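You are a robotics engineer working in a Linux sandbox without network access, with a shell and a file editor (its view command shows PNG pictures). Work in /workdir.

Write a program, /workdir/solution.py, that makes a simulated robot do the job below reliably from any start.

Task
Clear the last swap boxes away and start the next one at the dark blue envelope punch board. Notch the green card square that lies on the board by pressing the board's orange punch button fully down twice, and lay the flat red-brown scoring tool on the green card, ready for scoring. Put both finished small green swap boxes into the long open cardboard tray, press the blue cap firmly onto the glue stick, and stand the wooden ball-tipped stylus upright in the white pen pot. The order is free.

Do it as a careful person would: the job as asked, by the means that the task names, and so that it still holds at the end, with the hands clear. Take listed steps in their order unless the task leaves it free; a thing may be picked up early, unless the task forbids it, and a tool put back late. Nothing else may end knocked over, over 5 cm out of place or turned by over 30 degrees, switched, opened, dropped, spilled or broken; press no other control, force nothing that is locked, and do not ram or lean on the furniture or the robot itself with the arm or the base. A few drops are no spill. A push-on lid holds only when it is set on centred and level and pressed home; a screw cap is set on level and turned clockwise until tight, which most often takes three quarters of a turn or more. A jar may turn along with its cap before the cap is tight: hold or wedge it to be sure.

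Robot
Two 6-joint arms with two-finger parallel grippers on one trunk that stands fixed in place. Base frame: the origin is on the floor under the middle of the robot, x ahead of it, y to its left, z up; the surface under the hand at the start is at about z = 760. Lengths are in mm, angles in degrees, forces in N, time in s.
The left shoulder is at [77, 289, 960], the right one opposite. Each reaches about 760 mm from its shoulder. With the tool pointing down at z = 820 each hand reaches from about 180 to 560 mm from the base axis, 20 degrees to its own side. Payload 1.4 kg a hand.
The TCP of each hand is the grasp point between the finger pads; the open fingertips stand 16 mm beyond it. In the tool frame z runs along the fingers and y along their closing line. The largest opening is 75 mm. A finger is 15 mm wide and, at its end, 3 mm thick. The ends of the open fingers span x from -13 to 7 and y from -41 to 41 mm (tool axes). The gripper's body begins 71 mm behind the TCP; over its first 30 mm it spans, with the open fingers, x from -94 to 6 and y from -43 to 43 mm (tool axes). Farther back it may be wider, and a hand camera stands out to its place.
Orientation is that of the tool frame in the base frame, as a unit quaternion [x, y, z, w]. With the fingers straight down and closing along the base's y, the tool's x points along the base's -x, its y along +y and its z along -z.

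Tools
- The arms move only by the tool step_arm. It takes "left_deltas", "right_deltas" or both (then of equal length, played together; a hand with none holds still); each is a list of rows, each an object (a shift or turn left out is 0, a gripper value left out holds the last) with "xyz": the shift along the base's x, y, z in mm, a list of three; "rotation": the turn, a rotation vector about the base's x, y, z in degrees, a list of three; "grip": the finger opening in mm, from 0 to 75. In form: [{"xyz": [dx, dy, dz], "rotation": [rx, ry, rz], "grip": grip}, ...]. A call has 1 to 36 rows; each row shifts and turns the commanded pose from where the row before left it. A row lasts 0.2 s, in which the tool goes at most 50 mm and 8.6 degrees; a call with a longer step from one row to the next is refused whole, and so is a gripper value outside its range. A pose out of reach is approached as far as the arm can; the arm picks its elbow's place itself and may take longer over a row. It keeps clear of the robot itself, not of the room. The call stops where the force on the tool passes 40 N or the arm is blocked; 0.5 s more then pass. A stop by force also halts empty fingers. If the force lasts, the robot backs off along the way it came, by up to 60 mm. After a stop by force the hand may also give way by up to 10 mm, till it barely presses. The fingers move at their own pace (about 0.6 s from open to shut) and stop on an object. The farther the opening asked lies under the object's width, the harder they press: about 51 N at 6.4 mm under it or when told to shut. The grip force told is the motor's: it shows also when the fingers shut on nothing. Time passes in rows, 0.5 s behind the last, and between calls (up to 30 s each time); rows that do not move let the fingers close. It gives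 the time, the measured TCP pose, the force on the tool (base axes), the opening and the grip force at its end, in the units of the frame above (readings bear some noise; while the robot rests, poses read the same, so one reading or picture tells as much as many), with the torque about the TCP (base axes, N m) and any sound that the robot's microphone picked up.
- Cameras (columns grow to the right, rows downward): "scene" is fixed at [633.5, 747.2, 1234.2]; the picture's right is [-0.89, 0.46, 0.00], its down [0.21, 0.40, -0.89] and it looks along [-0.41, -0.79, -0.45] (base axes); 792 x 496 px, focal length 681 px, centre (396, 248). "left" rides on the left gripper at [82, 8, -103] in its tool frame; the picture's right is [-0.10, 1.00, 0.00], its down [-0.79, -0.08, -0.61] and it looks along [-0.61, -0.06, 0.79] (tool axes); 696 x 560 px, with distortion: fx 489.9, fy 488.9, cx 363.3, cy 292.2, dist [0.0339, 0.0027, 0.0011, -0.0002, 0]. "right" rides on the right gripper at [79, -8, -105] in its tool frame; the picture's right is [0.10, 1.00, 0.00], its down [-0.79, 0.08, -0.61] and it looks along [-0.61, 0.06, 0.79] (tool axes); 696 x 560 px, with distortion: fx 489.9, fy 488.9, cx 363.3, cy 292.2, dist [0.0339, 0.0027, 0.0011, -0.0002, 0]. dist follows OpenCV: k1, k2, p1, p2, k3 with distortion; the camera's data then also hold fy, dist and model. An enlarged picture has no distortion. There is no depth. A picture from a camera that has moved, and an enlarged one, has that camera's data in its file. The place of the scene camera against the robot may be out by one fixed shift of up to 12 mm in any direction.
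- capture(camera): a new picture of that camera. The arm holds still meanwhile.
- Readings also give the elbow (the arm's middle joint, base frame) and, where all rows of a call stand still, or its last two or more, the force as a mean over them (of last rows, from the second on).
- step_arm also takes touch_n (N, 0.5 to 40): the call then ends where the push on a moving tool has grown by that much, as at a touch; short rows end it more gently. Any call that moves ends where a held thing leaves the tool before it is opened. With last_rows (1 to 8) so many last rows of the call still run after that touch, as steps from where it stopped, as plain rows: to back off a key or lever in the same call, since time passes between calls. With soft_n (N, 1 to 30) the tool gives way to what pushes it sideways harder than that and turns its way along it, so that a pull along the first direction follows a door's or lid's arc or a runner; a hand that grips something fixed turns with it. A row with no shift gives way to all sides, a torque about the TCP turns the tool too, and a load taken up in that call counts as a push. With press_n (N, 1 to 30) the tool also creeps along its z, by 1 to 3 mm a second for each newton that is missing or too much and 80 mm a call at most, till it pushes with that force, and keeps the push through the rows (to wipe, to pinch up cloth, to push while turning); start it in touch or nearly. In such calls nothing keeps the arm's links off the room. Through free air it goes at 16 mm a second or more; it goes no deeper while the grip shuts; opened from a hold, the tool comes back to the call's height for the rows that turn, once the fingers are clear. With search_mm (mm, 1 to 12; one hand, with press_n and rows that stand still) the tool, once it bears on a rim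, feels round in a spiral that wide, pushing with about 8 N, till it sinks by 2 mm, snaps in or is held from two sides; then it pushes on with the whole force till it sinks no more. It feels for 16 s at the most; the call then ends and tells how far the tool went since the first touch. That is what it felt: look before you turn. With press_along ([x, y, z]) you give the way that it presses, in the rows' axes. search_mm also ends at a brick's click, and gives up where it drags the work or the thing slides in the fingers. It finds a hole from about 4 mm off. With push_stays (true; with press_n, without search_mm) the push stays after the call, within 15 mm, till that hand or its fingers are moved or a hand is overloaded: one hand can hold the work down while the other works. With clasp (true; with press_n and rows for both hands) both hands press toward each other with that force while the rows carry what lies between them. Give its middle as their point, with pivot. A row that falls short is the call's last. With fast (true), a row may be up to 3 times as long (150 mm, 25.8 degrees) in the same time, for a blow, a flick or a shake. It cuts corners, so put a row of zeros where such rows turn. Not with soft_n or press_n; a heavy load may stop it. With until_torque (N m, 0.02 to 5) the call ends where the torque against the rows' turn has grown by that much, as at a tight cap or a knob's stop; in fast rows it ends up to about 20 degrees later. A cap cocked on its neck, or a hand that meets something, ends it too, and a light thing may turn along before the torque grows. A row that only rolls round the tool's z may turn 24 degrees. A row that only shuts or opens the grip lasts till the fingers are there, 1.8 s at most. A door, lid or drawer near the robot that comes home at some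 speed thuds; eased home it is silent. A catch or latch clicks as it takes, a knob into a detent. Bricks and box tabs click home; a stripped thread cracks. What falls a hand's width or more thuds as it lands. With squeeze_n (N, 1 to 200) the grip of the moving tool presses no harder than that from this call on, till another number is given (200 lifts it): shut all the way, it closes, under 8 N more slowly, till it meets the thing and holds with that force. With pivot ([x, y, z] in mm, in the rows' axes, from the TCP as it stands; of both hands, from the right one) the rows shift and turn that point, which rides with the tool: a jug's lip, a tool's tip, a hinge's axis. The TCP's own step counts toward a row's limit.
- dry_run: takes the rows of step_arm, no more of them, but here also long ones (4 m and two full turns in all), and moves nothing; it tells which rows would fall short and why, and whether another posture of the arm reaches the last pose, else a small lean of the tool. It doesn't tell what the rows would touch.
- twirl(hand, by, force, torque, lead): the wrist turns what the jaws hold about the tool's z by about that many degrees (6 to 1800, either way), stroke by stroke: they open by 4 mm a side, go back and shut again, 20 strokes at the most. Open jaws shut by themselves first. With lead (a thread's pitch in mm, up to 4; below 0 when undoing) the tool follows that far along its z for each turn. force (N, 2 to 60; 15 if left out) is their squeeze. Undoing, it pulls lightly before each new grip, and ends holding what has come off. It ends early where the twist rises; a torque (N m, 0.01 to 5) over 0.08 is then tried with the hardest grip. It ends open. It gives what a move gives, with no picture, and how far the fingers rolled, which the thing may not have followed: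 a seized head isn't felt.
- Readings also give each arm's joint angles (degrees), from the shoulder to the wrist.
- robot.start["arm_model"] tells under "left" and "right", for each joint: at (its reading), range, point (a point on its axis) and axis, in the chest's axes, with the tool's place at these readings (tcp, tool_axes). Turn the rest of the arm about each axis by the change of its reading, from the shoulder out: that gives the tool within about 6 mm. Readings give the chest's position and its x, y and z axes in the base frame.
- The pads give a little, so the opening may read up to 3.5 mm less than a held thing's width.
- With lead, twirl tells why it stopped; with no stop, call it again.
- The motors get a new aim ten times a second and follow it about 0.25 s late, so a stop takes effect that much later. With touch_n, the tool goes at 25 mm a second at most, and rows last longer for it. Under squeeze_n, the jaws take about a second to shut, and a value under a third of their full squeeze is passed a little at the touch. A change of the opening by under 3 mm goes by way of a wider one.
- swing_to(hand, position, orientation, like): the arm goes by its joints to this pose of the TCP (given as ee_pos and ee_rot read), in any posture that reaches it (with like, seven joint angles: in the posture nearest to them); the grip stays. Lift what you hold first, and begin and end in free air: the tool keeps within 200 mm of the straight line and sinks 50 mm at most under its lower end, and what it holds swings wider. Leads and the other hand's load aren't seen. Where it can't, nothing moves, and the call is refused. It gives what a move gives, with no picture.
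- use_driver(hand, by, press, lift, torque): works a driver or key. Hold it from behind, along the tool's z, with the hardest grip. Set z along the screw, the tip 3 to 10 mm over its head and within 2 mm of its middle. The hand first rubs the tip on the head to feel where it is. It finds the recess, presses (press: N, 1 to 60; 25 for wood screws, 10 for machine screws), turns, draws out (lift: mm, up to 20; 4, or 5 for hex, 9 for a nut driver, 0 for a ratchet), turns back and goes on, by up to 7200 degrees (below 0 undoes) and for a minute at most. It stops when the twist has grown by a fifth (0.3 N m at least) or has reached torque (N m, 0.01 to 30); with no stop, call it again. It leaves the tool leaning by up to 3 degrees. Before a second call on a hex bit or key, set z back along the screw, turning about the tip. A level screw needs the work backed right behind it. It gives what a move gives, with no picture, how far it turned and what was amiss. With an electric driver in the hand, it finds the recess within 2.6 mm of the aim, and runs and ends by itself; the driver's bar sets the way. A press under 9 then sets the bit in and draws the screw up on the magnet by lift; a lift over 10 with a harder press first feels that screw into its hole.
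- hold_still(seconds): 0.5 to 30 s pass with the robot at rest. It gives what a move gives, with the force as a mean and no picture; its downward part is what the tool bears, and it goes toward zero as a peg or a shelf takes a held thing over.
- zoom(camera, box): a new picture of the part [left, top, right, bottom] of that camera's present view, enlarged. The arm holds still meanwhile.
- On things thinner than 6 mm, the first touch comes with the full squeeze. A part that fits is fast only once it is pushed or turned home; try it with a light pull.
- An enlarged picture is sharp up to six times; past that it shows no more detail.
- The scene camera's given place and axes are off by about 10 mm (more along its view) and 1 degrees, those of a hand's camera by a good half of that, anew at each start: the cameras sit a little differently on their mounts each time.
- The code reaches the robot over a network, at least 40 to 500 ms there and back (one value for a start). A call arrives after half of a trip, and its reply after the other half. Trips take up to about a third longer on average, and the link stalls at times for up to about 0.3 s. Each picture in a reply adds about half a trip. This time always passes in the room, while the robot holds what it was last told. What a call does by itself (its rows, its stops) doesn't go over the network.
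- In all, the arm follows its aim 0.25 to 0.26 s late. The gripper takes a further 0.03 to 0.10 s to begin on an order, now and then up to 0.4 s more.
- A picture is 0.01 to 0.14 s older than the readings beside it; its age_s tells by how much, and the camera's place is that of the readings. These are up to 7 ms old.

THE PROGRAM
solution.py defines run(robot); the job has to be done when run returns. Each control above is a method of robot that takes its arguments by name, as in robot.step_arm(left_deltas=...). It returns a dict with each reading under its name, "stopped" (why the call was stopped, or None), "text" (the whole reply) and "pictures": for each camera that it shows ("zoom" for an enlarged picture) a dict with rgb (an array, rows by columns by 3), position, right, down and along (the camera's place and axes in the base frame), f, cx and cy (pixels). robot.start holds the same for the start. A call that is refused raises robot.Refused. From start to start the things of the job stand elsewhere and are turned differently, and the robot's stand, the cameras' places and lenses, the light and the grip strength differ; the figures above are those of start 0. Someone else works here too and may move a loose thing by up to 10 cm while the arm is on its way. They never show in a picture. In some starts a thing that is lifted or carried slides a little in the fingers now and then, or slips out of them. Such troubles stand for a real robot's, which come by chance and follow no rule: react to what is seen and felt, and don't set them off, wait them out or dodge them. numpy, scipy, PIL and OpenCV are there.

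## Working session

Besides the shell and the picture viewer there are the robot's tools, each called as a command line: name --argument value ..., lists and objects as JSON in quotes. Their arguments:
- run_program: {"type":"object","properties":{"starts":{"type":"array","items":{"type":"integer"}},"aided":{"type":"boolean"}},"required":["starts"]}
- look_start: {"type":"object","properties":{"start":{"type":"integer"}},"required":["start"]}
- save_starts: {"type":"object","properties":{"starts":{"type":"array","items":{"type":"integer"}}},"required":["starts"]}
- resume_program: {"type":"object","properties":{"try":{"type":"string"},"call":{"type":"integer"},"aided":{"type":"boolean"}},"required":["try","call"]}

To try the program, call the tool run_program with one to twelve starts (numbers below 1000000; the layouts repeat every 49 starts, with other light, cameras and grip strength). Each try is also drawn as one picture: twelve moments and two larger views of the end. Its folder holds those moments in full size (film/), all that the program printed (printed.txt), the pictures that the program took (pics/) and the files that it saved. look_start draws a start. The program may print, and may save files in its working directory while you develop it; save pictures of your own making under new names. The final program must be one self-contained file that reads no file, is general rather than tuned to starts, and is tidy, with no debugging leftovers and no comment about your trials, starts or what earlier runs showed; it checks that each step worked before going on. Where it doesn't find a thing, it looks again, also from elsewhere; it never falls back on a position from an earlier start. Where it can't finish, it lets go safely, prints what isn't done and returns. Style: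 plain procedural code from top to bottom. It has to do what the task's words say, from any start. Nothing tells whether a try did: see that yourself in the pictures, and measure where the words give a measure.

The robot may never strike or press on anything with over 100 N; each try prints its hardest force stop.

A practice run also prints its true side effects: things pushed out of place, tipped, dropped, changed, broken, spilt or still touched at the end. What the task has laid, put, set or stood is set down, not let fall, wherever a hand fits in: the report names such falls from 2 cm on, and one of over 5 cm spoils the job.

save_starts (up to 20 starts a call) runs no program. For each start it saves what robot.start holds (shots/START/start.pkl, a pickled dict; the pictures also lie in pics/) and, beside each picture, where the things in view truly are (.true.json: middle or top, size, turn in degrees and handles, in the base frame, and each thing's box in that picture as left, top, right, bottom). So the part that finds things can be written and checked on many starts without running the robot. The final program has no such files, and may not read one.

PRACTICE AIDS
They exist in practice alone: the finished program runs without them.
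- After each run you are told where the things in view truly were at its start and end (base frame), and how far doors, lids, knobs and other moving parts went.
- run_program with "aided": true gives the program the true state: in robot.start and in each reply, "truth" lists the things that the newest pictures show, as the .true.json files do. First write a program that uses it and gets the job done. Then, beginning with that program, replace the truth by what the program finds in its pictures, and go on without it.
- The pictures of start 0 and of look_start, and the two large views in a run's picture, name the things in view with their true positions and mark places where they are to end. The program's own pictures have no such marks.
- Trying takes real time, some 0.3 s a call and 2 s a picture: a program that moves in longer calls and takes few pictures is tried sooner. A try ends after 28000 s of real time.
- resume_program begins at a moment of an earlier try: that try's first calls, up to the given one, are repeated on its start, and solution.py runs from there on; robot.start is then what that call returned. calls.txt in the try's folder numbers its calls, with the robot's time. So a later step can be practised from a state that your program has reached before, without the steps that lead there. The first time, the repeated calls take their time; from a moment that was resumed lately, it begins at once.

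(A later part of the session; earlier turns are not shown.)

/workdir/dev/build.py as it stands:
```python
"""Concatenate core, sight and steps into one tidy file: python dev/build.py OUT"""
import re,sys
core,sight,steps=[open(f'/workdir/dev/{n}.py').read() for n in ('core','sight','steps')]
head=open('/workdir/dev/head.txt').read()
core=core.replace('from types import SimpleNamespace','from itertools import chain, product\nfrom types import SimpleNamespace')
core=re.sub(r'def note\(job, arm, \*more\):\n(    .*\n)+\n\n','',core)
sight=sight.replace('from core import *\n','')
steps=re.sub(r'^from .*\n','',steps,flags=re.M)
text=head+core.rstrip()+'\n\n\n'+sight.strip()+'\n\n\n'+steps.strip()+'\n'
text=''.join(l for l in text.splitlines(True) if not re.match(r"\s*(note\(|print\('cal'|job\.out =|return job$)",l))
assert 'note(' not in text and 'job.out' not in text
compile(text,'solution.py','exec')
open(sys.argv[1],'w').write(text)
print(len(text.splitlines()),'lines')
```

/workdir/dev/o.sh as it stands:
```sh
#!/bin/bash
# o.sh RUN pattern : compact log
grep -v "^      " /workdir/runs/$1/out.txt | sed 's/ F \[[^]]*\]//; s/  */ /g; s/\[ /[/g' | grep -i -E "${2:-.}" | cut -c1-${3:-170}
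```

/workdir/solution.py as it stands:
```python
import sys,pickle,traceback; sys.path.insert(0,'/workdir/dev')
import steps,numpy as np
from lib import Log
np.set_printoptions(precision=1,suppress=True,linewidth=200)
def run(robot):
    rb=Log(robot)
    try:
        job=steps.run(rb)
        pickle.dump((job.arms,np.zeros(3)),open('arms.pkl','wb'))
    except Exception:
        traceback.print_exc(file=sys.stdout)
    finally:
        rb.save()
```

run_program --starts '[90,91,93,95,142,88,97,191]'

```text
start 90: the program ran to its end; ended at 450 s after 280 calls; force stops 1, the hardest at 40 N; side effects: none; picture: runs/065_start90/film.png
truly, at the start (base frame, mm): orange punch button middle [399.0, 100.0, 787.0], slid to -0.0 (shut 0.0, open 8.0); swap box middle [549.0, 265.0, 773.0], turned -90.0 degrees; cardboard tray top [381.0, 441.0, 764.0], turned 86.0 degrees; swap box middle [549.0, 175.0, 773.0], turned -90.0 degrees; glue stick middle [549.0, 65.0, 804.0], turned -90.0 degrees; scoring tool middle [303.0, -156.0, 763.0], turned -165.0 degrees; card square middle [335.0, 100.0, 768.0]; ball stylus middle [371.0, -321.0, 764.0], turned -48.0 degrees; pen pot top [440.0, -95.0, 764.0], turned -90.0 degrees; envelope punch board middle [341.0, 99.0, 771.0], turned -90.0 degrees; pen pot middle [440.0, -95.0, 809.0], turned -90.0 degrees; cardboard tray middle [381.0, 441.0, 774.0], turned 86.0 degrees; circle punch lever middle [547.0, -226.0, 802.0], turned to -0.0 degrees (shut 0.0, open 7.0); glue stick cap middle [550.0, -20.0, 778.0], turned -90.0 degrees; circle punch middle [553.0, -225.0, 775.0], turned -86.0 degrees; card square middle [554.0, 436.0, 763.0]
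truly, at the end (base frame, mm): orange punch button middle [400.0, 100.0, 787.0], slid to -0.0 (shut 0.0, open 8.0); swap box middle [378.0, 396.0, 773.0], turned -44.0 degrees; cardboard tray top [381.0, 441.0, 764.0], turned 86.0 degrees; swap box middle [385.0, 484.0, 773.0], turned -44.0 degrees; glue stick middle [549.0, 65.0, 804.0], turned -90.0 degrees; scoring tool middle [332.0, 98.0, 771.0], turned -121.0 degrees; card square middle [335.0, 100.0, 768.0]; ball stylus middle [462.0, -83.0, 817.0], turned 29.0 degrees; pen pot top [441.0, -95.0, 764.0], turned -91.0 degrees; envelope punch board middle [341.0, 99.0, 771.0], turned -90.0 degrees; pen pot middle [441.0, -95.0, 809.0], turned -91.0 degrees; circle punch lever middle [547.0, -226.0, 802.0], turned to -0.0 degrees (shut 0.0, open 7.0); cardboard tray middle [381.0, 441.0, 774.0], turned 86.0 degrees; heart punch lever middle [554.0, -335.0, 803.0], turned to -0.0 degrees (shut 0.0, open 7.0); glue stick cap middle [549.0, 65.0, 838.0], turned -89.0 degrees; circle punch middle [553.0, -225.0, 775.0], turned -86.0 degrees
truly, parts that move: orange punch button slides from 0 (shut) to 8 (open) mm: -0 at the start, -0 to 8 on the way, -0 at the end; circle punch lever turns from 0 (shut) to 7 (open) degrees: -0 at the start, -0 to -0 on the way, -0 at the end; flower embosser lever turns from 0 (shut) to 7 (open) degrees: -0 at the start, -0 to -0 on the way, -0 at the end; kitchen scale tare button slides from 0 (shut) to 2 (open) mm: -0 at the start, -0 to -0 on the way, -0 at the end; heart punch lever turns from 0 (shut) to 7 (open) degrees: -0 at the start, -0 to -0 on the way, -0 at the end
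cal [338.9 102.1  -0.  104.5] 0.56 [0.9 1.  1.2] [9, 8]
cal [339.  102.1  -0.  104.4] 0.54 [0.9 1.  1.2] [9, 9]

start 91: the program ran to its end; ended at 579 s after 324 calls; force stops 0; side effects: none; picture: runs/065_start91/film.png
truly, at the start (base frame, mm): orange punch button middle [399.0, 50.0, 787.0], slid to -0.0 (shut 0.0, open 8.0); swap box middle [549.0, 215.0, 773.0], turned -90.0 degrees; cardboard tray top [328.0, 398.0, 764.0], turned -33.0 degrees; swap box middle [549.0, 125.0, 773.0], turned -90.0 degrees; glue stick middle [549.0, 15.0, 804.0], turned -90.0 degrees; scoring tool middle [246.0, -183.0, 763.0], turned -120.0 degrees; card square middle [335.0, 50.0, 768.0]; ball stylus middle [383.0, -259.0, 764.0], turned -148.0 degrees; pen pot top [440.0, -145.0, 764.0], turned -90.0 degrees; pen pot middle [440.0, -145.0, 809.0], turned -90.0 degrees; envelope punch board middle [341.0, 49.0, 771.0], turned -90.0 degrees; glue stick cap middle [550.0, -70.0, 778.0], turned -90.0 degrees; cardboard tray middle [328.0, 398.0, 774.0], turned -33.0 degrees; circle punch lever middle [547.0, -276.0, 802.0], turned to -0.0 degrees (shut 0.0, open 7.0); circle punch middle [553.0, -275.0, 775.0], turned -86.0 degrees
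truly, at the end (base frame, mm): orange punch button middle [400.0, 50.0, 787.0], slid to -0.0 (shut 0.0, open 8.0); swap box middle [365.0, 373.0, 773.0], turned -175.0 degrees; cardboard tray top [328.0, 398.0, 764.0], turned -33.0 degrees; swap box middle [290.0, 423.0, 773.0], turned -104.0 degrees; glue stick middle [549.0, 15.0, 804.0], turned -90.0 degrees; scoring tool middle [331.0, 51.0, 771.0], turned -101.0 degrees; card square middle [335.0, 50.0, 768.0]; ball stylus middle [454.0, -168.0, 817.0], turned 105.0 degrees; pen pot top [442.0, -147.0, 764.0], turned -90.0 degrees; pen pot middle [442.0, -147.0, 809.0], turned -90.0 degrees; cardboard tray middle [328.0, 398.0, 774.0], turned -33.0 degrees; envelope punch board middle [341.0, 49.0, 771.0], turned -90.0 degrees; circle punch lever middle [547.0, -276.0, 802.0], turned to -0.0 degrees (shut 0.0, open 7.0); circle punch middle [553.0, -275.0, 775.0], turned -86.0 degrees; heart punch lever middle [554.0, -385.0, 803.0], turned to -0.0 degrees (shut 0.0, open 7.0); glue stick cap middle [549.0, 15.0, 838.0], turned -90.0 degrees
truly, parts that move: orange punch button slides from 0 (shut) to 8 (open) mm: -0 at the start, -0 to 8 on the way, -0 at the end; circle punch lever turns from 0 (shut) to 7 (open) degrees: -0 at the start, -0 to -0 on the way, -0 at the end; flower embosser lever turns from 0 (shut) to 7 (open) degrees: -0 at the start, -0 to -0 on the way, -0 at the end; heart punch lever turns from 0 (shut) to 7 (open) degrees: -0 at the start, -0 to -0 on the way, -0 at the end; kitchen scale tare button slides from 0 (shut) to 2 (open) mm: -0 at the start, -0 to -0 on the way, -0 at the end
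cal [332.9  53.5  -0.  104.2] 0.45 [0.7 0.9 1.2] [9, 9]
cal [332.9  53.5   0.  104.2] 0.46 [0.7 0.9 1.2] [9, 9]

start 93: the program ran to its end; ended at 525 s after 328 calls; force stops 0; side effects: none; picture: runs/065_start93/film.png
truly, at the start (base frame, mm): orange punch button middle [399.0, 0.0, 787.0], slid to -0.0 (shut 0.0, open 8.0); swap box middle [549.0, 165.0, 773.0], turned -90.0 degrees; cardboard tray top [291.0, 271.0, 764.0], turned 108.0 degrees; swap box middle [549.0, 75.0, 773.0], turned -90.0 degrees; glue stick middle [549.0, -35.0, 804.0], turned -90.0 degrees; scoring tool middle [220.0, -137.0, 763.0], turned 91.0 degrees; card square middle [335.0, 0.0, 768.0]; ball stylus middle [369.0, -308.0, 764.0], turned -20.0 degrees; pen pot top [361.0, -219.0, 764.0], turned 87.0 degrees; pen pot middle [361.0, -219.0, 809.0], turned 87.0 degrees; cardboard tray middle [291.0, 271.0, 774.0], turned 108.0 degrees; envelope punch board middle [341.0, -1.0, 771.0], turned -90.0 degrees; circle punch lever middle [547.0, -326.0, 802.0], turned to -0.0 degrees (shut 0.0, open 7.0); glue stick cap middle [550.0, -120.0, 778.0], turned -90.0 degrees; circle punch middle [554.0, -325.0, 775.0], turned -86.0 degrees; heart punch lever middle [554.0, -434.0, 803.0], turned to -0.0 degrees (shut 0.0, open 7.0)
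truly, at the end (base frame, mm): orange punch button middle [400.0, 1.0, 787.0], slid to -0.0 (shut 0.0, open 8.0); swap box middle [299.0, 230.0, 773.0], turned 148.0 degrees; cardboard tray top [291.0, 271.0, 764.0], turned 108.0 degrees; swap box middle [275.0, 315.0, 773.0], turned -21.0 degrees; glue stick middle [549.0, -35.0, 804.0], turned -90.0 degrees; scoring tool middle [334.0, 5.0, 771.0], turned 61.0 degrees; card square middle [335.0, 0.0, 768.0]; ball stylus middle [378.0, -238.0, 817.0], turned -55.0 degrees; pen pot top [362.0, -220.0, 764.0], turned 88.0 degrees; pen pot middle [362.0, -220.0, 809.0], turned 88.0 degrees; cardboard tray middle [291.0, 271.0, 774.0], turned 108.0 degrees; circle punch lever middle [547.0, -326.0, 802.0], turned to -0.0 degrees (shut 0.0, open 7.0); envelope punch board middle [342.0, 0.0, 771.0], turned -90.0 degrees; glue stick cap middle [549.0, -35.0, 838.0], turned -70.0 degrees; circle punch middle [554.0, -325.0, 775.0], turned -86.0 degrees; card square middle [554.0, 336.0, 763.0]
truly, parts that move: orange punch button slides from 0 (shut) to 8 (open) mm: -0 at the start, -0 to 8 on the way, -0 at the end; circle punch lever turns from 0 (shut) to 7 (open) degrees: -0 at the start, -0 to -0 on the way, -0 at the end; heart punch lever turns from 0 (shut) to 7 (open) degrees: -0 at the start, -0 to -0 on the way, -0 at the end; flower embosser lever turns from 0 (shut) to 7 (open) degrees: -0 at the start, -0 to -0 on the way, -0 at the end; kitchen scale tare button slides from 0 (shut) to 2 (open) mm: -0 at the start, -0 to -0 on the way, -0 at the end
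cal [333.6  -0.1  -0.  104.3] 0.59 [0.8 1.  1.2] [9, 9]
cal [333.5  -0.1  -0.  104.3] 0.6 [0.8 1.  1.2] [9, 9]
move thing: the fingers missed the second box

start 95: the program ran to its end; ended at 497 s after 285 calls; force stops 0; side effects: none; picture: runs/065_start95/film.png
truly, at the start (base frame, mm): orange punch button middle [349.0, 50.0, 787.0], slid to -0.0 (shut 0.0, open 8.0); swap box middle [499.0, 215.0, 773.0], turned -90.0 degrees; cardboard tray top [328.0, 409.0, 764.0], turned -109.0 degrees; swap box middle [499.0, 125.0, 773.0], turned -90.0 degrees; glue stick middle [499.0, 15.0, 804.0], turned -90.0 degrees; scoring tool middle [265.0, -213.0, 763.0], turned -5.0 degrees; card square middle [285.0, 50.0, 768.0]; ball stylus middle [283.0, -301.0, 764.0], turned -131.0 degrees; pen pot top [390.0, -145.0, 764.0], turned -90.0 degrees; pen pot middle [390.0, -145.0, 809.0], turned -90.0 degrees; envelope punch board middle [291.0, 49.0, 771.0], turned -90.0 degrees; glue stick cap middle [500.0, -70.0, 778.0], turned -90.0 degrees; circle punch lever middle [497.0, -276.0, 802.0], turned to -0.0 degrees (shut 0.0, open 7.0); cardboard tray middle [328.0, 409.0, 774.0], turned -109.0 degrees; circle punch middle [503.0, -275.0, 775.0], turned -86.0 degrees; card square middle [504.0, 386.0, 763.0]
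truly, at the end (base frame, mm): orange punch button middle [350.0, 50.0, 787.0], slid to -0.0 (shut 0.0, open 8.0); swap box middle [343.0, 450.0, 773.0], turned -58.0 degrees; cardboard tray top [330.0, 410.0, 764.0], turned -109.0 degrees; swap box middle [311.0, 364.0, 773.0], turned -169.0 degrees; glue stick middle [499.0, 15.0, 804.0], turned -90.0 degrees; scoring tool middle [282.0, 51.0, 771.0], turned 67.0 degrees; card square middle [285.0, 50.0, 768.0]; ball stylus middle [412.0, -133.0, 816.0], turned -155.0 degrees; pen pot top [393.0, -142.0, 764.0], turned -87.0 degrees; pen pot middle [393.0, -142.0, 809.0], turned -87.0 degrees; circle punch lever middle [497.0, -276.0, 802.0], turned to -0.0 degrees (shut 0.0, open 7.0); cardboard tray middle [330.0, 410.0, 774.0], turned -109.0 degrees; envelope punch board middle [291.0, 49.0, 771.0], turned -90.0 degrees; circle punch middle [503.0, -275.0, 775.0], turned -86.0 degrees; heart punch lever middle [504.0, -385.0, 803.0], turned to -0.0 degrees (shut 0.0, open 7.0); glue stick cap middle [499.0, 15.0, 838.0], turned -90.0 degrees
truly, parts that move: orange punch button slides from 0 (shut) to 8 (open) mm: -0 at the start, -0 to 8 on the way, -0 at the end; circle punch lever turns from 0 (shut) to 7 (open) degrees: -0 at the start, -0 to -0 on the way, -0 at the end; flower embosser lever turns from 0 (shut) to 7 (open) degrees: -0 at the start, -0 to -0 on the way, -0 at the end; heart punch lever turns from 0 (shut) to 7 (open) degrees: -0 at the start, -0 to -0 on the way, -0 at the end; kitchen scale tare button slides from 0 (shut) to 2 (open) mm: -0 at the start, -0 to -0 on the way, -0 at the end
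cal [285.1  46.4  -0.4 104.1] 0.53 [0.7 0.7 0.8] [9, 9]
cal [285.2  46.4  -0.4 104.1] 0.53 [0.7 0.7 0.8] [9, 9]

start 142: the program ran to its end; ended at 532 s after 315 calls; force stops 0; side effects: none; picture: runs/065_start142/film.png
truly, at the start (base frame, mm): orange punch button middle [399.0, 0.0, 787.0], slid to -0.0 (shut 0.0, open 8.0); swap box middle [549.0, 165.0, 773.0], turned -90.0 degrees; cardboard tray top [291.0, 271.0, 764.0], turned 108.0 degrees; swap box middle [549.0, 75.0, 773.0], turned -90.0 degrees; glue stick middle [549.0, -35.0, 804.0], turned -90.0 degrees; scoring tool middle [220.0, -137.0, 763.0], turned 91.0 degrees; card square middle [335.0, 0.0, 768.0]; ball stylus middle [369.0, -308.0, 764.0], turned -20.0 degrees; pen pot top [361.0, -219.0, 764.0], turned 87.0 degrees; pen pot middle [361.0, -219.0, 809.0], turned 87.0 degrees; envelope punch board middle [341.0, -1.0, 771.0], turned -90.0 degrees; cardboard tray middle [291.0, 271.0, 774.0], turned 108.0 degrees; glue stick cap middle [550.0, -120.0, 778.0], turned -90.0 degrees; circle punch lever middle [547.0, -326.0, 802.0], turned to -0.0 degrees (shut 0.0, open 7.0); circle punch middle [554.0, -325.0, 775.0], turned -86.0 degrees; card square middle [554.0, 336.0, 763.0]
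truly, at the end (base frame, mm): orange punch button middle [401.0, 1.0, 787.0], slid to -0.0 (shut 0.0, open 8.0); swap box middle [274.0, 315.0, 773.0], turned -172.0 degrees; cardboard tray top [291.0, 271.0, 764.0], turned 108.0 degrees; swap box middle [306.0, 230.0, 773.0], turned -122.0 degrees; glue stick middle [550.0, -35.0, 804.0], turned -90.0 degrees; scoring tool middle [333.0, 2.0, 771.0], turned 59.0 degrees; card square middle [336.0, 0.0, 768.0]; ball stylus middle [378.0, -239.0, 817.0], turned -56.0 degrees; pen pot top [362.0, -221.0, 764.0], turned 87.0 degrees; pen pot middle [362.0, -221.0, 809.0], turned 87.0 degrees; cardboard tray middle [291.0, 271.0, 774.0], turned 108.0 degrees; circle punch lever middle [547.0, -326.0, 802.0], turned to -0.0 degrees (shut 0.0, open 7.0); envelope punch board middle [343.0, 0.0, 771.0], turned -89.0 degrees; glue stick cap middle [550.0, -35.0, 838.0], turned -71.0 degrees; circle punch middle [554.0, -325.0, 775.0], turned -86.0 degrees; card square middle [554.0, 336.0, 763.0]
truly, parts that move: orange punch button slides from 0 (shut) to 8 (open) mm: -0 at the start, -0 to 8 on the way, -0 at the end; circle punch lever turns from 0 (shut) to 7 (open) degrees: -0 at the start, -0 to -0 on the way, -0 at the end; heart punch lever turns from 0 (shut) to 7 (open) degrees: -0 at the start, -0 to -0 on the way, -0 at the end; flower embosser lever turns from 0 (shut) to 7 (open) degrees: -0 at the start, -0 to -0 on the way, -0 at the end; kitchen scale tare button slides from 0 (shut) to 2 (open) mm: -0 at the start, -0 to -0 on the way, -0 at the end; green ink pad lid turns from 0 (shut) to 180 (open) degrees: -0 at the start, -0 to -0 on the way, -0 at the end
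cal [334.5   0.1  -0.  104.4] 0.65 [0.8 1.2 1.2] [9, 9]
cal [334.5   0.1  -0.1 104.4] 0.63 [0.8 1.2 1.2] [9, 9]

start 88: the program ran to its end; ended at 564 s after 288 calls; force stops 0; side effects: none; picture: runs/065_start88/film.png
truly, at the start (base frame, mm): orange punch button middle [449.0, 100.0, 787.0], slid to -0.0 (shut 0.0, open 8.0); swap box middle [599.0, 265.0, 773.0], turned -90.0 degrees; cardboard tray top [343.0, 373.0, 764.0], turned 166.0 degrees; swap box middle [599.0, 175.0, 773.0], turned -90.0 degrees; glue stick middle [599.0, 65.0, 804.0], turned -90.0 degrees; scoring tool middle [379.0, -162.0, 763.0], turned -50.0 degrees; card square middle [385.0, 100.0, 768.0]; ball stylus middle [417.0, -293.0, 764.0], turned 102.0 degrees; pen pot top [490.0, -95.0, 764.0], turned -90.0 degrees; envelope punch board middle [391.0, 99.0, 771.0], turned -90.0 degrees; cardboard tray middle [343.0, 373.0, 774.0], turned 166.0 degrees; pen pot middle [490.0, -95.0, 809.0], turned -90.0 degrees; glue stick cap middle [600.0, -20.0, 778.0], turned -90.0 degrees; grid paper pad middle [699.0, 85.0, 762.0], turned -86.0 degrees; card square middle [604.0, 436.0, 763.0]; circle punch lever middle [597.0, -226.0, 802.0], turned to -0.0 degrees (shut 0.0, open 7.0)
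truly, at the end (base frame, mm): orange punch button middle [450.0, 100.0, 787.0], slid to -0.0 (shut 0.0, open 8.0); swap box middle [390.0, 361.0, 773.0], turned -83.0 degrees; cardboard tray top [343.0, 373.0, 764.0], turned 166.0 degrees; swap box middle [300.0, 382.0, 773.0], turned -123.0 degrees; glue stick middle [599.0, 65.0, 804.0], turned -90.0 degrees; scoring tool middle [379.0, 97.0, 771.0], turned 60.0 degrees; card square middle [385.0, 100.0, 768.0]; ball stylus middle [509.0, -84.0, 815.0], turned -146.0 degrees; pen pot top [493.0, -94.0, 764.0], turned -90.0 degrees; cardboard tray middle [343.0, 373.0, 774.0], turned 166.0 degrees; envelope punch board middle [391.0, 99.0, 771.0], turned -90.0 degrees; pen pot middle [493.0, -94.0, 809.0], turned -90.0 degrees; circle punch lever middle [597.0, -226.0, 802.0], turned to -0.0 degrees (shut 0.0, open 7.0); heart punch lever middle [604.0, -335.0, 803.0], turned to -0.0 degrees (shut 0.0, open 7.0); glue stick cap middle [599.0, 65.0, 838.0], turned -91.0 degrees; circle punch middle [603.0, -225.0, 775.0], turned -86.0 degrees
truly, parts that move: orange punch button slides from 0 (shut) to 8 (open) mm: -0 at the start, -0 to 8 on the way, -0 at the end; circle punch lever turns from 0 (shut) to 7 (open) degrees: -0 at the start, -0 to -0 on the way, -0 at the end; heart punch lever turns from 0 (shut) to 7 (open) degrees: -0 at the start, -0 to -0 on the way, -0 at the end; flower embosser lever turns from 0 (shut) to 7 (open) degrees: -0 at the start, -0 to -0 on the way, -0 at the end; kitchen scale tare button slides from 0 (shut) to 2 (open) mm: -0 at the start, -0 to -0 on the way, -0 at the end; green ink pad lid turns from 0 (shut) to 180 (open) degrees: -0 at the start, -0 to -0 on the way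, -0 at the end
cal [386.9  99.1   0.1 104.5] 0.67 [1.  1.2 1.4] [9, 9]
cal [386.9  99.1   0.1 104.5] 0.67 [1.  1.2 1.4] [9, 9]

start 97: the program ran to its end; ended at 438 s after 286 calls; force stops 0; side effects: none; picture: runs/065_start97/film.png
truly, at the start (base frame, mm): orange punch button middle [399.0, 50.0, 787.0], slid to -0.0 (shut 0.0, open 8.0); swap box middle [549.0, 215.0, 773.0], turned -90.0 degrees; cardboard tray top [304.0, 334.0, 764.0], turned 159.0 degrees; swap box middle [549.0, 125.0, 773.0], turned -90.0 degrees; glue stick middle [549.0, 15.0, 804.0], turned -90.0 degrees; scoring tool middle [302.0, -243.0, 763.0], turned 132.0 degrees; card square middle [335.0, 50.0, 768.0]; ball stylus middle [433.0, -352.0, 764.0], turned 109.0 degrees; pen pot top [440.0, -165.0, 764.0], turned -7.0 degrees; pen pot middle [440.0, -165.0, 809.0], turned -7.0 degrees; cardboard tray middle [304.0, 334.0, 774.0], turned 159.0 degrees; envelope punch board middle [341.0, 49.0, 771.0], turned -90.0 degrees; circle punch lever middle [547.0, -276.0, 802.0], turned to -0.0 degrees (shut 0.0, open 7.0); glue stick cap middle [550.0, -70.0, 778.0], turned -90.0 degrees; circle punch middle [553.0, -275.0, 775.0], turned -86.0 degrees; card square middle [554.0, 386.0, 763.0]
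truly, at the end (base frame, mm): orange punch button middle [400.0, 50.0, 787.0], slid to -0.0 (shut 0.0, open 8.0); swap box middle [343.0, 322.0, 773.0], turned -80.0 degrees; cardboard tray top [303.0, 339.0, 764.0], turned 160.0 degrees; swap box middle [259.0, 348.0, 773.0], turned -161.0 degrees; glue stick middle [550.0, 14.0, 804.0], turned -90.0 degrees; scoring tool middle [333.0, 54.0, 771.0], turned -112.0 degrees; card square middle [335.0, 50.0, 768.0]; ball stylus middle [463.0, -153.0, 817.0], turned 6.0 degrees; pen pot top [442.0, -164.0, 764.0], turned -6.0 degrees; cardboard tray middle [303.0, 339.0, 774.0], turned 160.0 degrees; pen pot middle [442.0, -164.0, 809.0], turned -6.0 degrees; envelope punch board middle [341.0, 49.0, 771.0], turned -90.0 degrees; circle punch lever middle [547.0, -276.0, 802.0], turned to -0.0 degrees (shut 0.0, open 7.0); circle punch middle [553.0, -275.0, 775.0], turned -86.0 degrees; heart punch lever middle [554.0, -385.0, 803.0], turned to -0.0 degrees (shut 0.0, open 7.0); glue stick cap middle [550.0, 14.0, 838.0], turned -60.0 degrees
truly, parts that move: orange punch button slides from 0 (shut) to 8 (open) mm: -0 at the start, -0 to 8 on the way, -0 at the end; circle punch lever turns from 0 (shut) to 7 (open) degrees: -0 at the start, -0 to -0 on the way, -0 at the end; flower embosser lever turns from 0 (shut) to 7 (open) degrees: -0 at the start, -0 to -0 on the way, -0 at the end; heart punch lever turns from 0 (shut) to 7 (open) degrees: -0 at the start, -0 to -0 on the way, -0 at the end; kitchen scale tare button slides from 0 (shut) to 2 (open) mm: -0 at the start, -0 to -0 on the way, -0 at the end
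cal [333.2  50.2  -0.2 104.1] 0.53 [0.8 1.  1.1] [9, 9]
cal [333.3  50.2  -0.2 104.1] 0.56 [0.8 1.  1.1] [9, 9]

start 191: the program ran to its end; ended at 516 s after 333 calls; force stops 0; side effects: none; picture: runs/065_start191/film.png
truly, at the start (base frame, mm): orange punch button middle [399.0, 0.0, 787.0], slid to -0.0 (shut 0.0, open 8.0); swap box middle [549.0, 165.0, 773.0], turned -90.0 degrees; cardboard tray top [291.0, 271.0, 764.0], turned 108.0 degrees; swap box middle [549.0, 75.0, 773.0], turned -90.0 degrees; glue stick middle [549.0, -35.0, 804.0], turned -90.0 degrees; scoring tool middle [220.0, -137.0, 763.0], turned 91.0 degrees; card square middle [335.0, 0.0, 768.0]; ball stylus middle [369.0, -308.0, 764.0], turned -20.0 degrees; pen pot top [361.0, -219.0, 764.0], turned 87.0 degrees; pen pot middle [361.0, -219.0, 809.0], turned 87.0 degrees; envelope punch board middle [341.0, -1.0, 771.0], turned -90.0 degrees; cardboard tray middle [291.0, 271.0, 774.0], turned 108.0 degrees; glue stick cap middle [550.0, -120.0, 778.0], turned -90.0 degrees; circle punch lever middle [547.0, -326.0, 802.0], turned to -0.0 degrees (shut 0.0, open 7.0); circle punch middle [554.0, -325.0, 775.0], turned -86.0 degrees; heart punch lever middle [554.0, -434.0, 803.0], turned to -0.0 degrees (shut 0.0, open 7.0)
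truly, at the end (base frame, mm): orange punch button middle [399.0, 0.0, 787.0], slid to -0.0 (shut 0.0, open 8.0); swap box middle [302.0, 232.0, 773.0], turned 147.0 degrees; cardboard tray top [291.0, 271.0, 764.0], turned 108.0 degrees; swap box middle [276.0, 316.0, 773.0], turned -142.0 degrees; glue stick middle [548.0, -36.0, 804.0], turned -90.0 degrees; scoring tool middle [331.0, 1.0, 771.0], turned 62.0 degrees; card square middle [335.0, 0.0, 768.0]; ball stylus middle [375.0, -240.0, 817.0], turned 129.0 degrees; pen pot top [362.0, -221.0, 764.0], turned 87.0 degrees; pen pot middle [362.0, -221.0, 809.0], turned 87.0 degrees; cardboard tray middle [291.0, 271.0, 774.0], turned 108.0 degrees; circle punch lever middle [547.0, -326.0, 802.0], turned to -0.0 degrees (shut 0.0, open 7.0); envelope punch board middle [341.0, -1.0, 771.0], turned -90.0 degrees; glue stick cap middle [548.0, -36.0, 838.0], turned -70.0 degrees; circle punch middle [554.0, -325.0, 775.0], turned -86.0 degrees; card square middle [554.0, 336.0, 763.0]
truly, parts that move: orange punch button slides from 0 (shut) to 8 (open) mm: -0 at the start, -0 to 8 on the way, -0 at the end; circle punch lever turns from 0 (shut) to 7 (open) degrees: -0 at the start, -0 to -0 on the way, -0 at the end; heart punch lever turns from 0 (shut) to 7 (open) degrees: -0 at the start, -0 to -0 on the way, -0 at the end; flower embosser lever turns from 0 (shut) to 7 (open) degrees: -0 at the start, -0 to -0 on the way, -0 at the end; kitchen scale tare button slides from 0 (shut) to 2 (open) mm: -0 at the start, -0 to -0 on the way, -0 at the end
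cal [334.4   0.2  -0.  104.2] 0.74 [1.  1.1 1.4] [9, 9]
cal [334.4   0.2  -0.1 104.2] 0.73 [1.  1.1 1.4] [9, 9]
```

```bash
cd /workdir; for s in 90 91 93 95 142 88 97 191; do echo == $s; bash dev/o.sh 065_start$s "slant|in pot|stood|TROUBLE|shut tool" 150; done
```

```text
== 90
358 r slant [6. 3. 0.] 28.352635630835884 16.35634941227083 27.979880516727764 12.207270825902622 [425.4 -152.5 998.2] o 74.9 
377 r shut tool [-0.8 -0. 18. 180. 10. 0. 0. 34. -0. ] [310.7 -155.5 778.8] o 16.5 
== 91
481 r slant [3. -6. 0.] -69.11986682255284 16.369892854613163 22.315651646850267 10.73952822948985 [430.6 -160.5 977.4] o 74.6 
502 r shut tool [-3. -0. 16.7 180. 0. 0. 0. 34. -0. ] [246.5 -177.1 777.6] o 16.7 
== 93
223 l TROUBLE move_thing ['second box'] the fingers missed the second box [542.7 75.2 785.9] o 0.3 
434 r slant [6. -9. 0.] -49.994477314098035 14.023580484073683 23.395951747331615 11.380839488768068 [345.1 -246.7 1002.6] o 74.9 
453 r shut tool [-7. 0. 16.7 0. 0. 0. -20. 74. -0. ] [239.8 -147.2 777.5] o 16.5 
== 95
399 r slant [3. 0. 0.] 26.235407054644543 18.591815919063592 27.246049388904336 12.532133632767625 [384.9 -167.1 976.4] o 75.0 
418 r shut tool [-7. 0. 16.7 0. 0. 0. 0. 34. -0. ] [258.5 -216.3 776.3] o 16.4 
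== 142
440 r slant [6. -9. 0.] -49.994477314098035 14.023580484073683 22.773722547751582 11.006913046431098 [346.1 -245. 1002.4] o 75.1 
460 r shut tool [-8.1 0. 17.4 0. 5. 0. -20. 74. -0. ] [241.6 -145.9 777.9] o 16.5 
== 88
447 r slant [-3. -3. 0.] 33.43365620992989 22.301984657147607 28.73643211506635 12.784369392158714 [467.2 -152.5 996.1] o 74.9 
473 r shut tool [-10.3 0. 18.4 0. 15. 0. 0. 34. -0. ] [373.4 -156.6 778. ] o 16.6 
== 97
349 r slant [3. 6. 0.] 6.480431575807382 17.808234260236127 27.80467727035284 13.262251280403387 [433.4 -183. 977.8] o 74.9 
367 r shut tool [-3. -0. 16.7 180. 0. 0. 0. 34. -0. ] [304.6 -246.9 777.4] o 16.5 
== 191
430 r slant [0. -9. 0.] -45.2620581161026 16.195823055206766 22.862402510818356 10.915236104456927 [347.1 -249.1 1007.5] o 75.3 
450 r shut tool [-7. 0. 16.7 0. 0. 0. -20. 74. -0. ] [237.2 -145.2 777.6] o 16.6 
```

```bash
cd /workdir; python dev/build.py solution.py; cp solution.py dev/final_c12b.py; python - <<'E'
import ast,re
src=open('solution.py').read()
tree=ast.parse(src)
names=[]
for n in tree.body:
    if isinstance(n,(ast.FunctionDef,ast.ClassDef)): names.append(n.name)
    elif isinstance(n,ast.Assign):
        for t in n.targets:
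            names+=[x.id for x in ast.walk(t) if isinstance(x,ast.Name)]
print([n for n in names if len(re.findall(r'\b'+n+r'\b',src))<2], len(names)-len(set(names)))
print(re.findall(r'open\(|note\(|pickle|truth|/workdir',src), re.findall(r'print\(.*',src), max(map(len,src.splitlines())))
E
diff dev/final_c12.py solution.py | grep '^>' | cut -c3- | sed -n 1,32p; ls runs | grep -E "start(1001|1013|1029|1043|1075|1080|1107|1122|1136|1162)$"
```

```text
1615 lines
[] 0
[] ['print(f"{step.__name__.replace(\'_\', \' \')}: {trouble}")', 'print("Not done:", lack)'] 151
    if {"card", "button"} <= job.things.keys() and on_the_board(job, thing.place):
def on_the_board(job, places, margin=0.0):
    return (np.abs((places - button) @ axes + [62, 0, 0])[..., :2] - margin < [88, 132]).all(-1)
def slant_in_pot(job, views):
    """The stylus's foot in the pot's frame, the yaw toward which it leans and by how much; or None.

    Its wood shows as a streak, save at the grey band and the metal tip; either end may be down.
    """
    feet = level_grid(33, 3.0).reshape(-1, 3)
    feet = feet[np.linalg.norm(feet, axis=1) < 35]
    ways = np.vstack([circle(30, 0, 90), circle(34, 0, 90)])[:, None] - feet
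    ways[..., 2] = np.sqrt(106 ** 2 - (ways ** 2).sum(-1)).clip(None, 93)
    ways /= np.linalg.norm(ways, axis=-1, keepdims=True)
    along, shown = np.arange(-58, 59, 4), 0.0
    wood = np.interp(along, [-56, -52, -6, -2, 6, 10, 34, 40], [-1, 1, 1, -2, -2, 1, 1, -1])
    for view in views:
        streak = cv2.morphologyEx(cv2.blur(view.red - view.blue, (5, 5)), cv2.MORPH_TOPHAT, np.ones((23, 23)))
        streak = cv2.GaussianBlur(ramp(streak, 0.15, 0.45) * view.free, (0, 0), 3.5)
        shown = shown + np.stack([sample(streak, project(view, job.things["pot"].place + 6 * UP + feet + (53 + x) * ways)) for x in along], -1)
    fit = np.maximum(shown @ wood, shown @ wood[::-1])
    if fit.max() < 10:
        return None
    way, foot = np.unravel_index(fit.argmax(), fit.shape)
    return feet[foot] + 6 * UP, bearing(ways[way, foot]), np.degrees(np.arccos(ways[way, foot, 2]))


SURVEY = ((185, 0), (230, 55), (370, 35), (510, 25), (490, -5), (370, -15), (260, -30))
def astride_board(job, name, grips):
    """Which grips would set a fingertip on the board while the thing lies beside it."""
    thing = job.things[name]
    places, axes = stance(thing, grips)
    tips = places + 16 * axes[..., 2] + np.multiply.outer([-0.5, 0.5], grips[:, OPENING, None] * axes[..., 1])
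```

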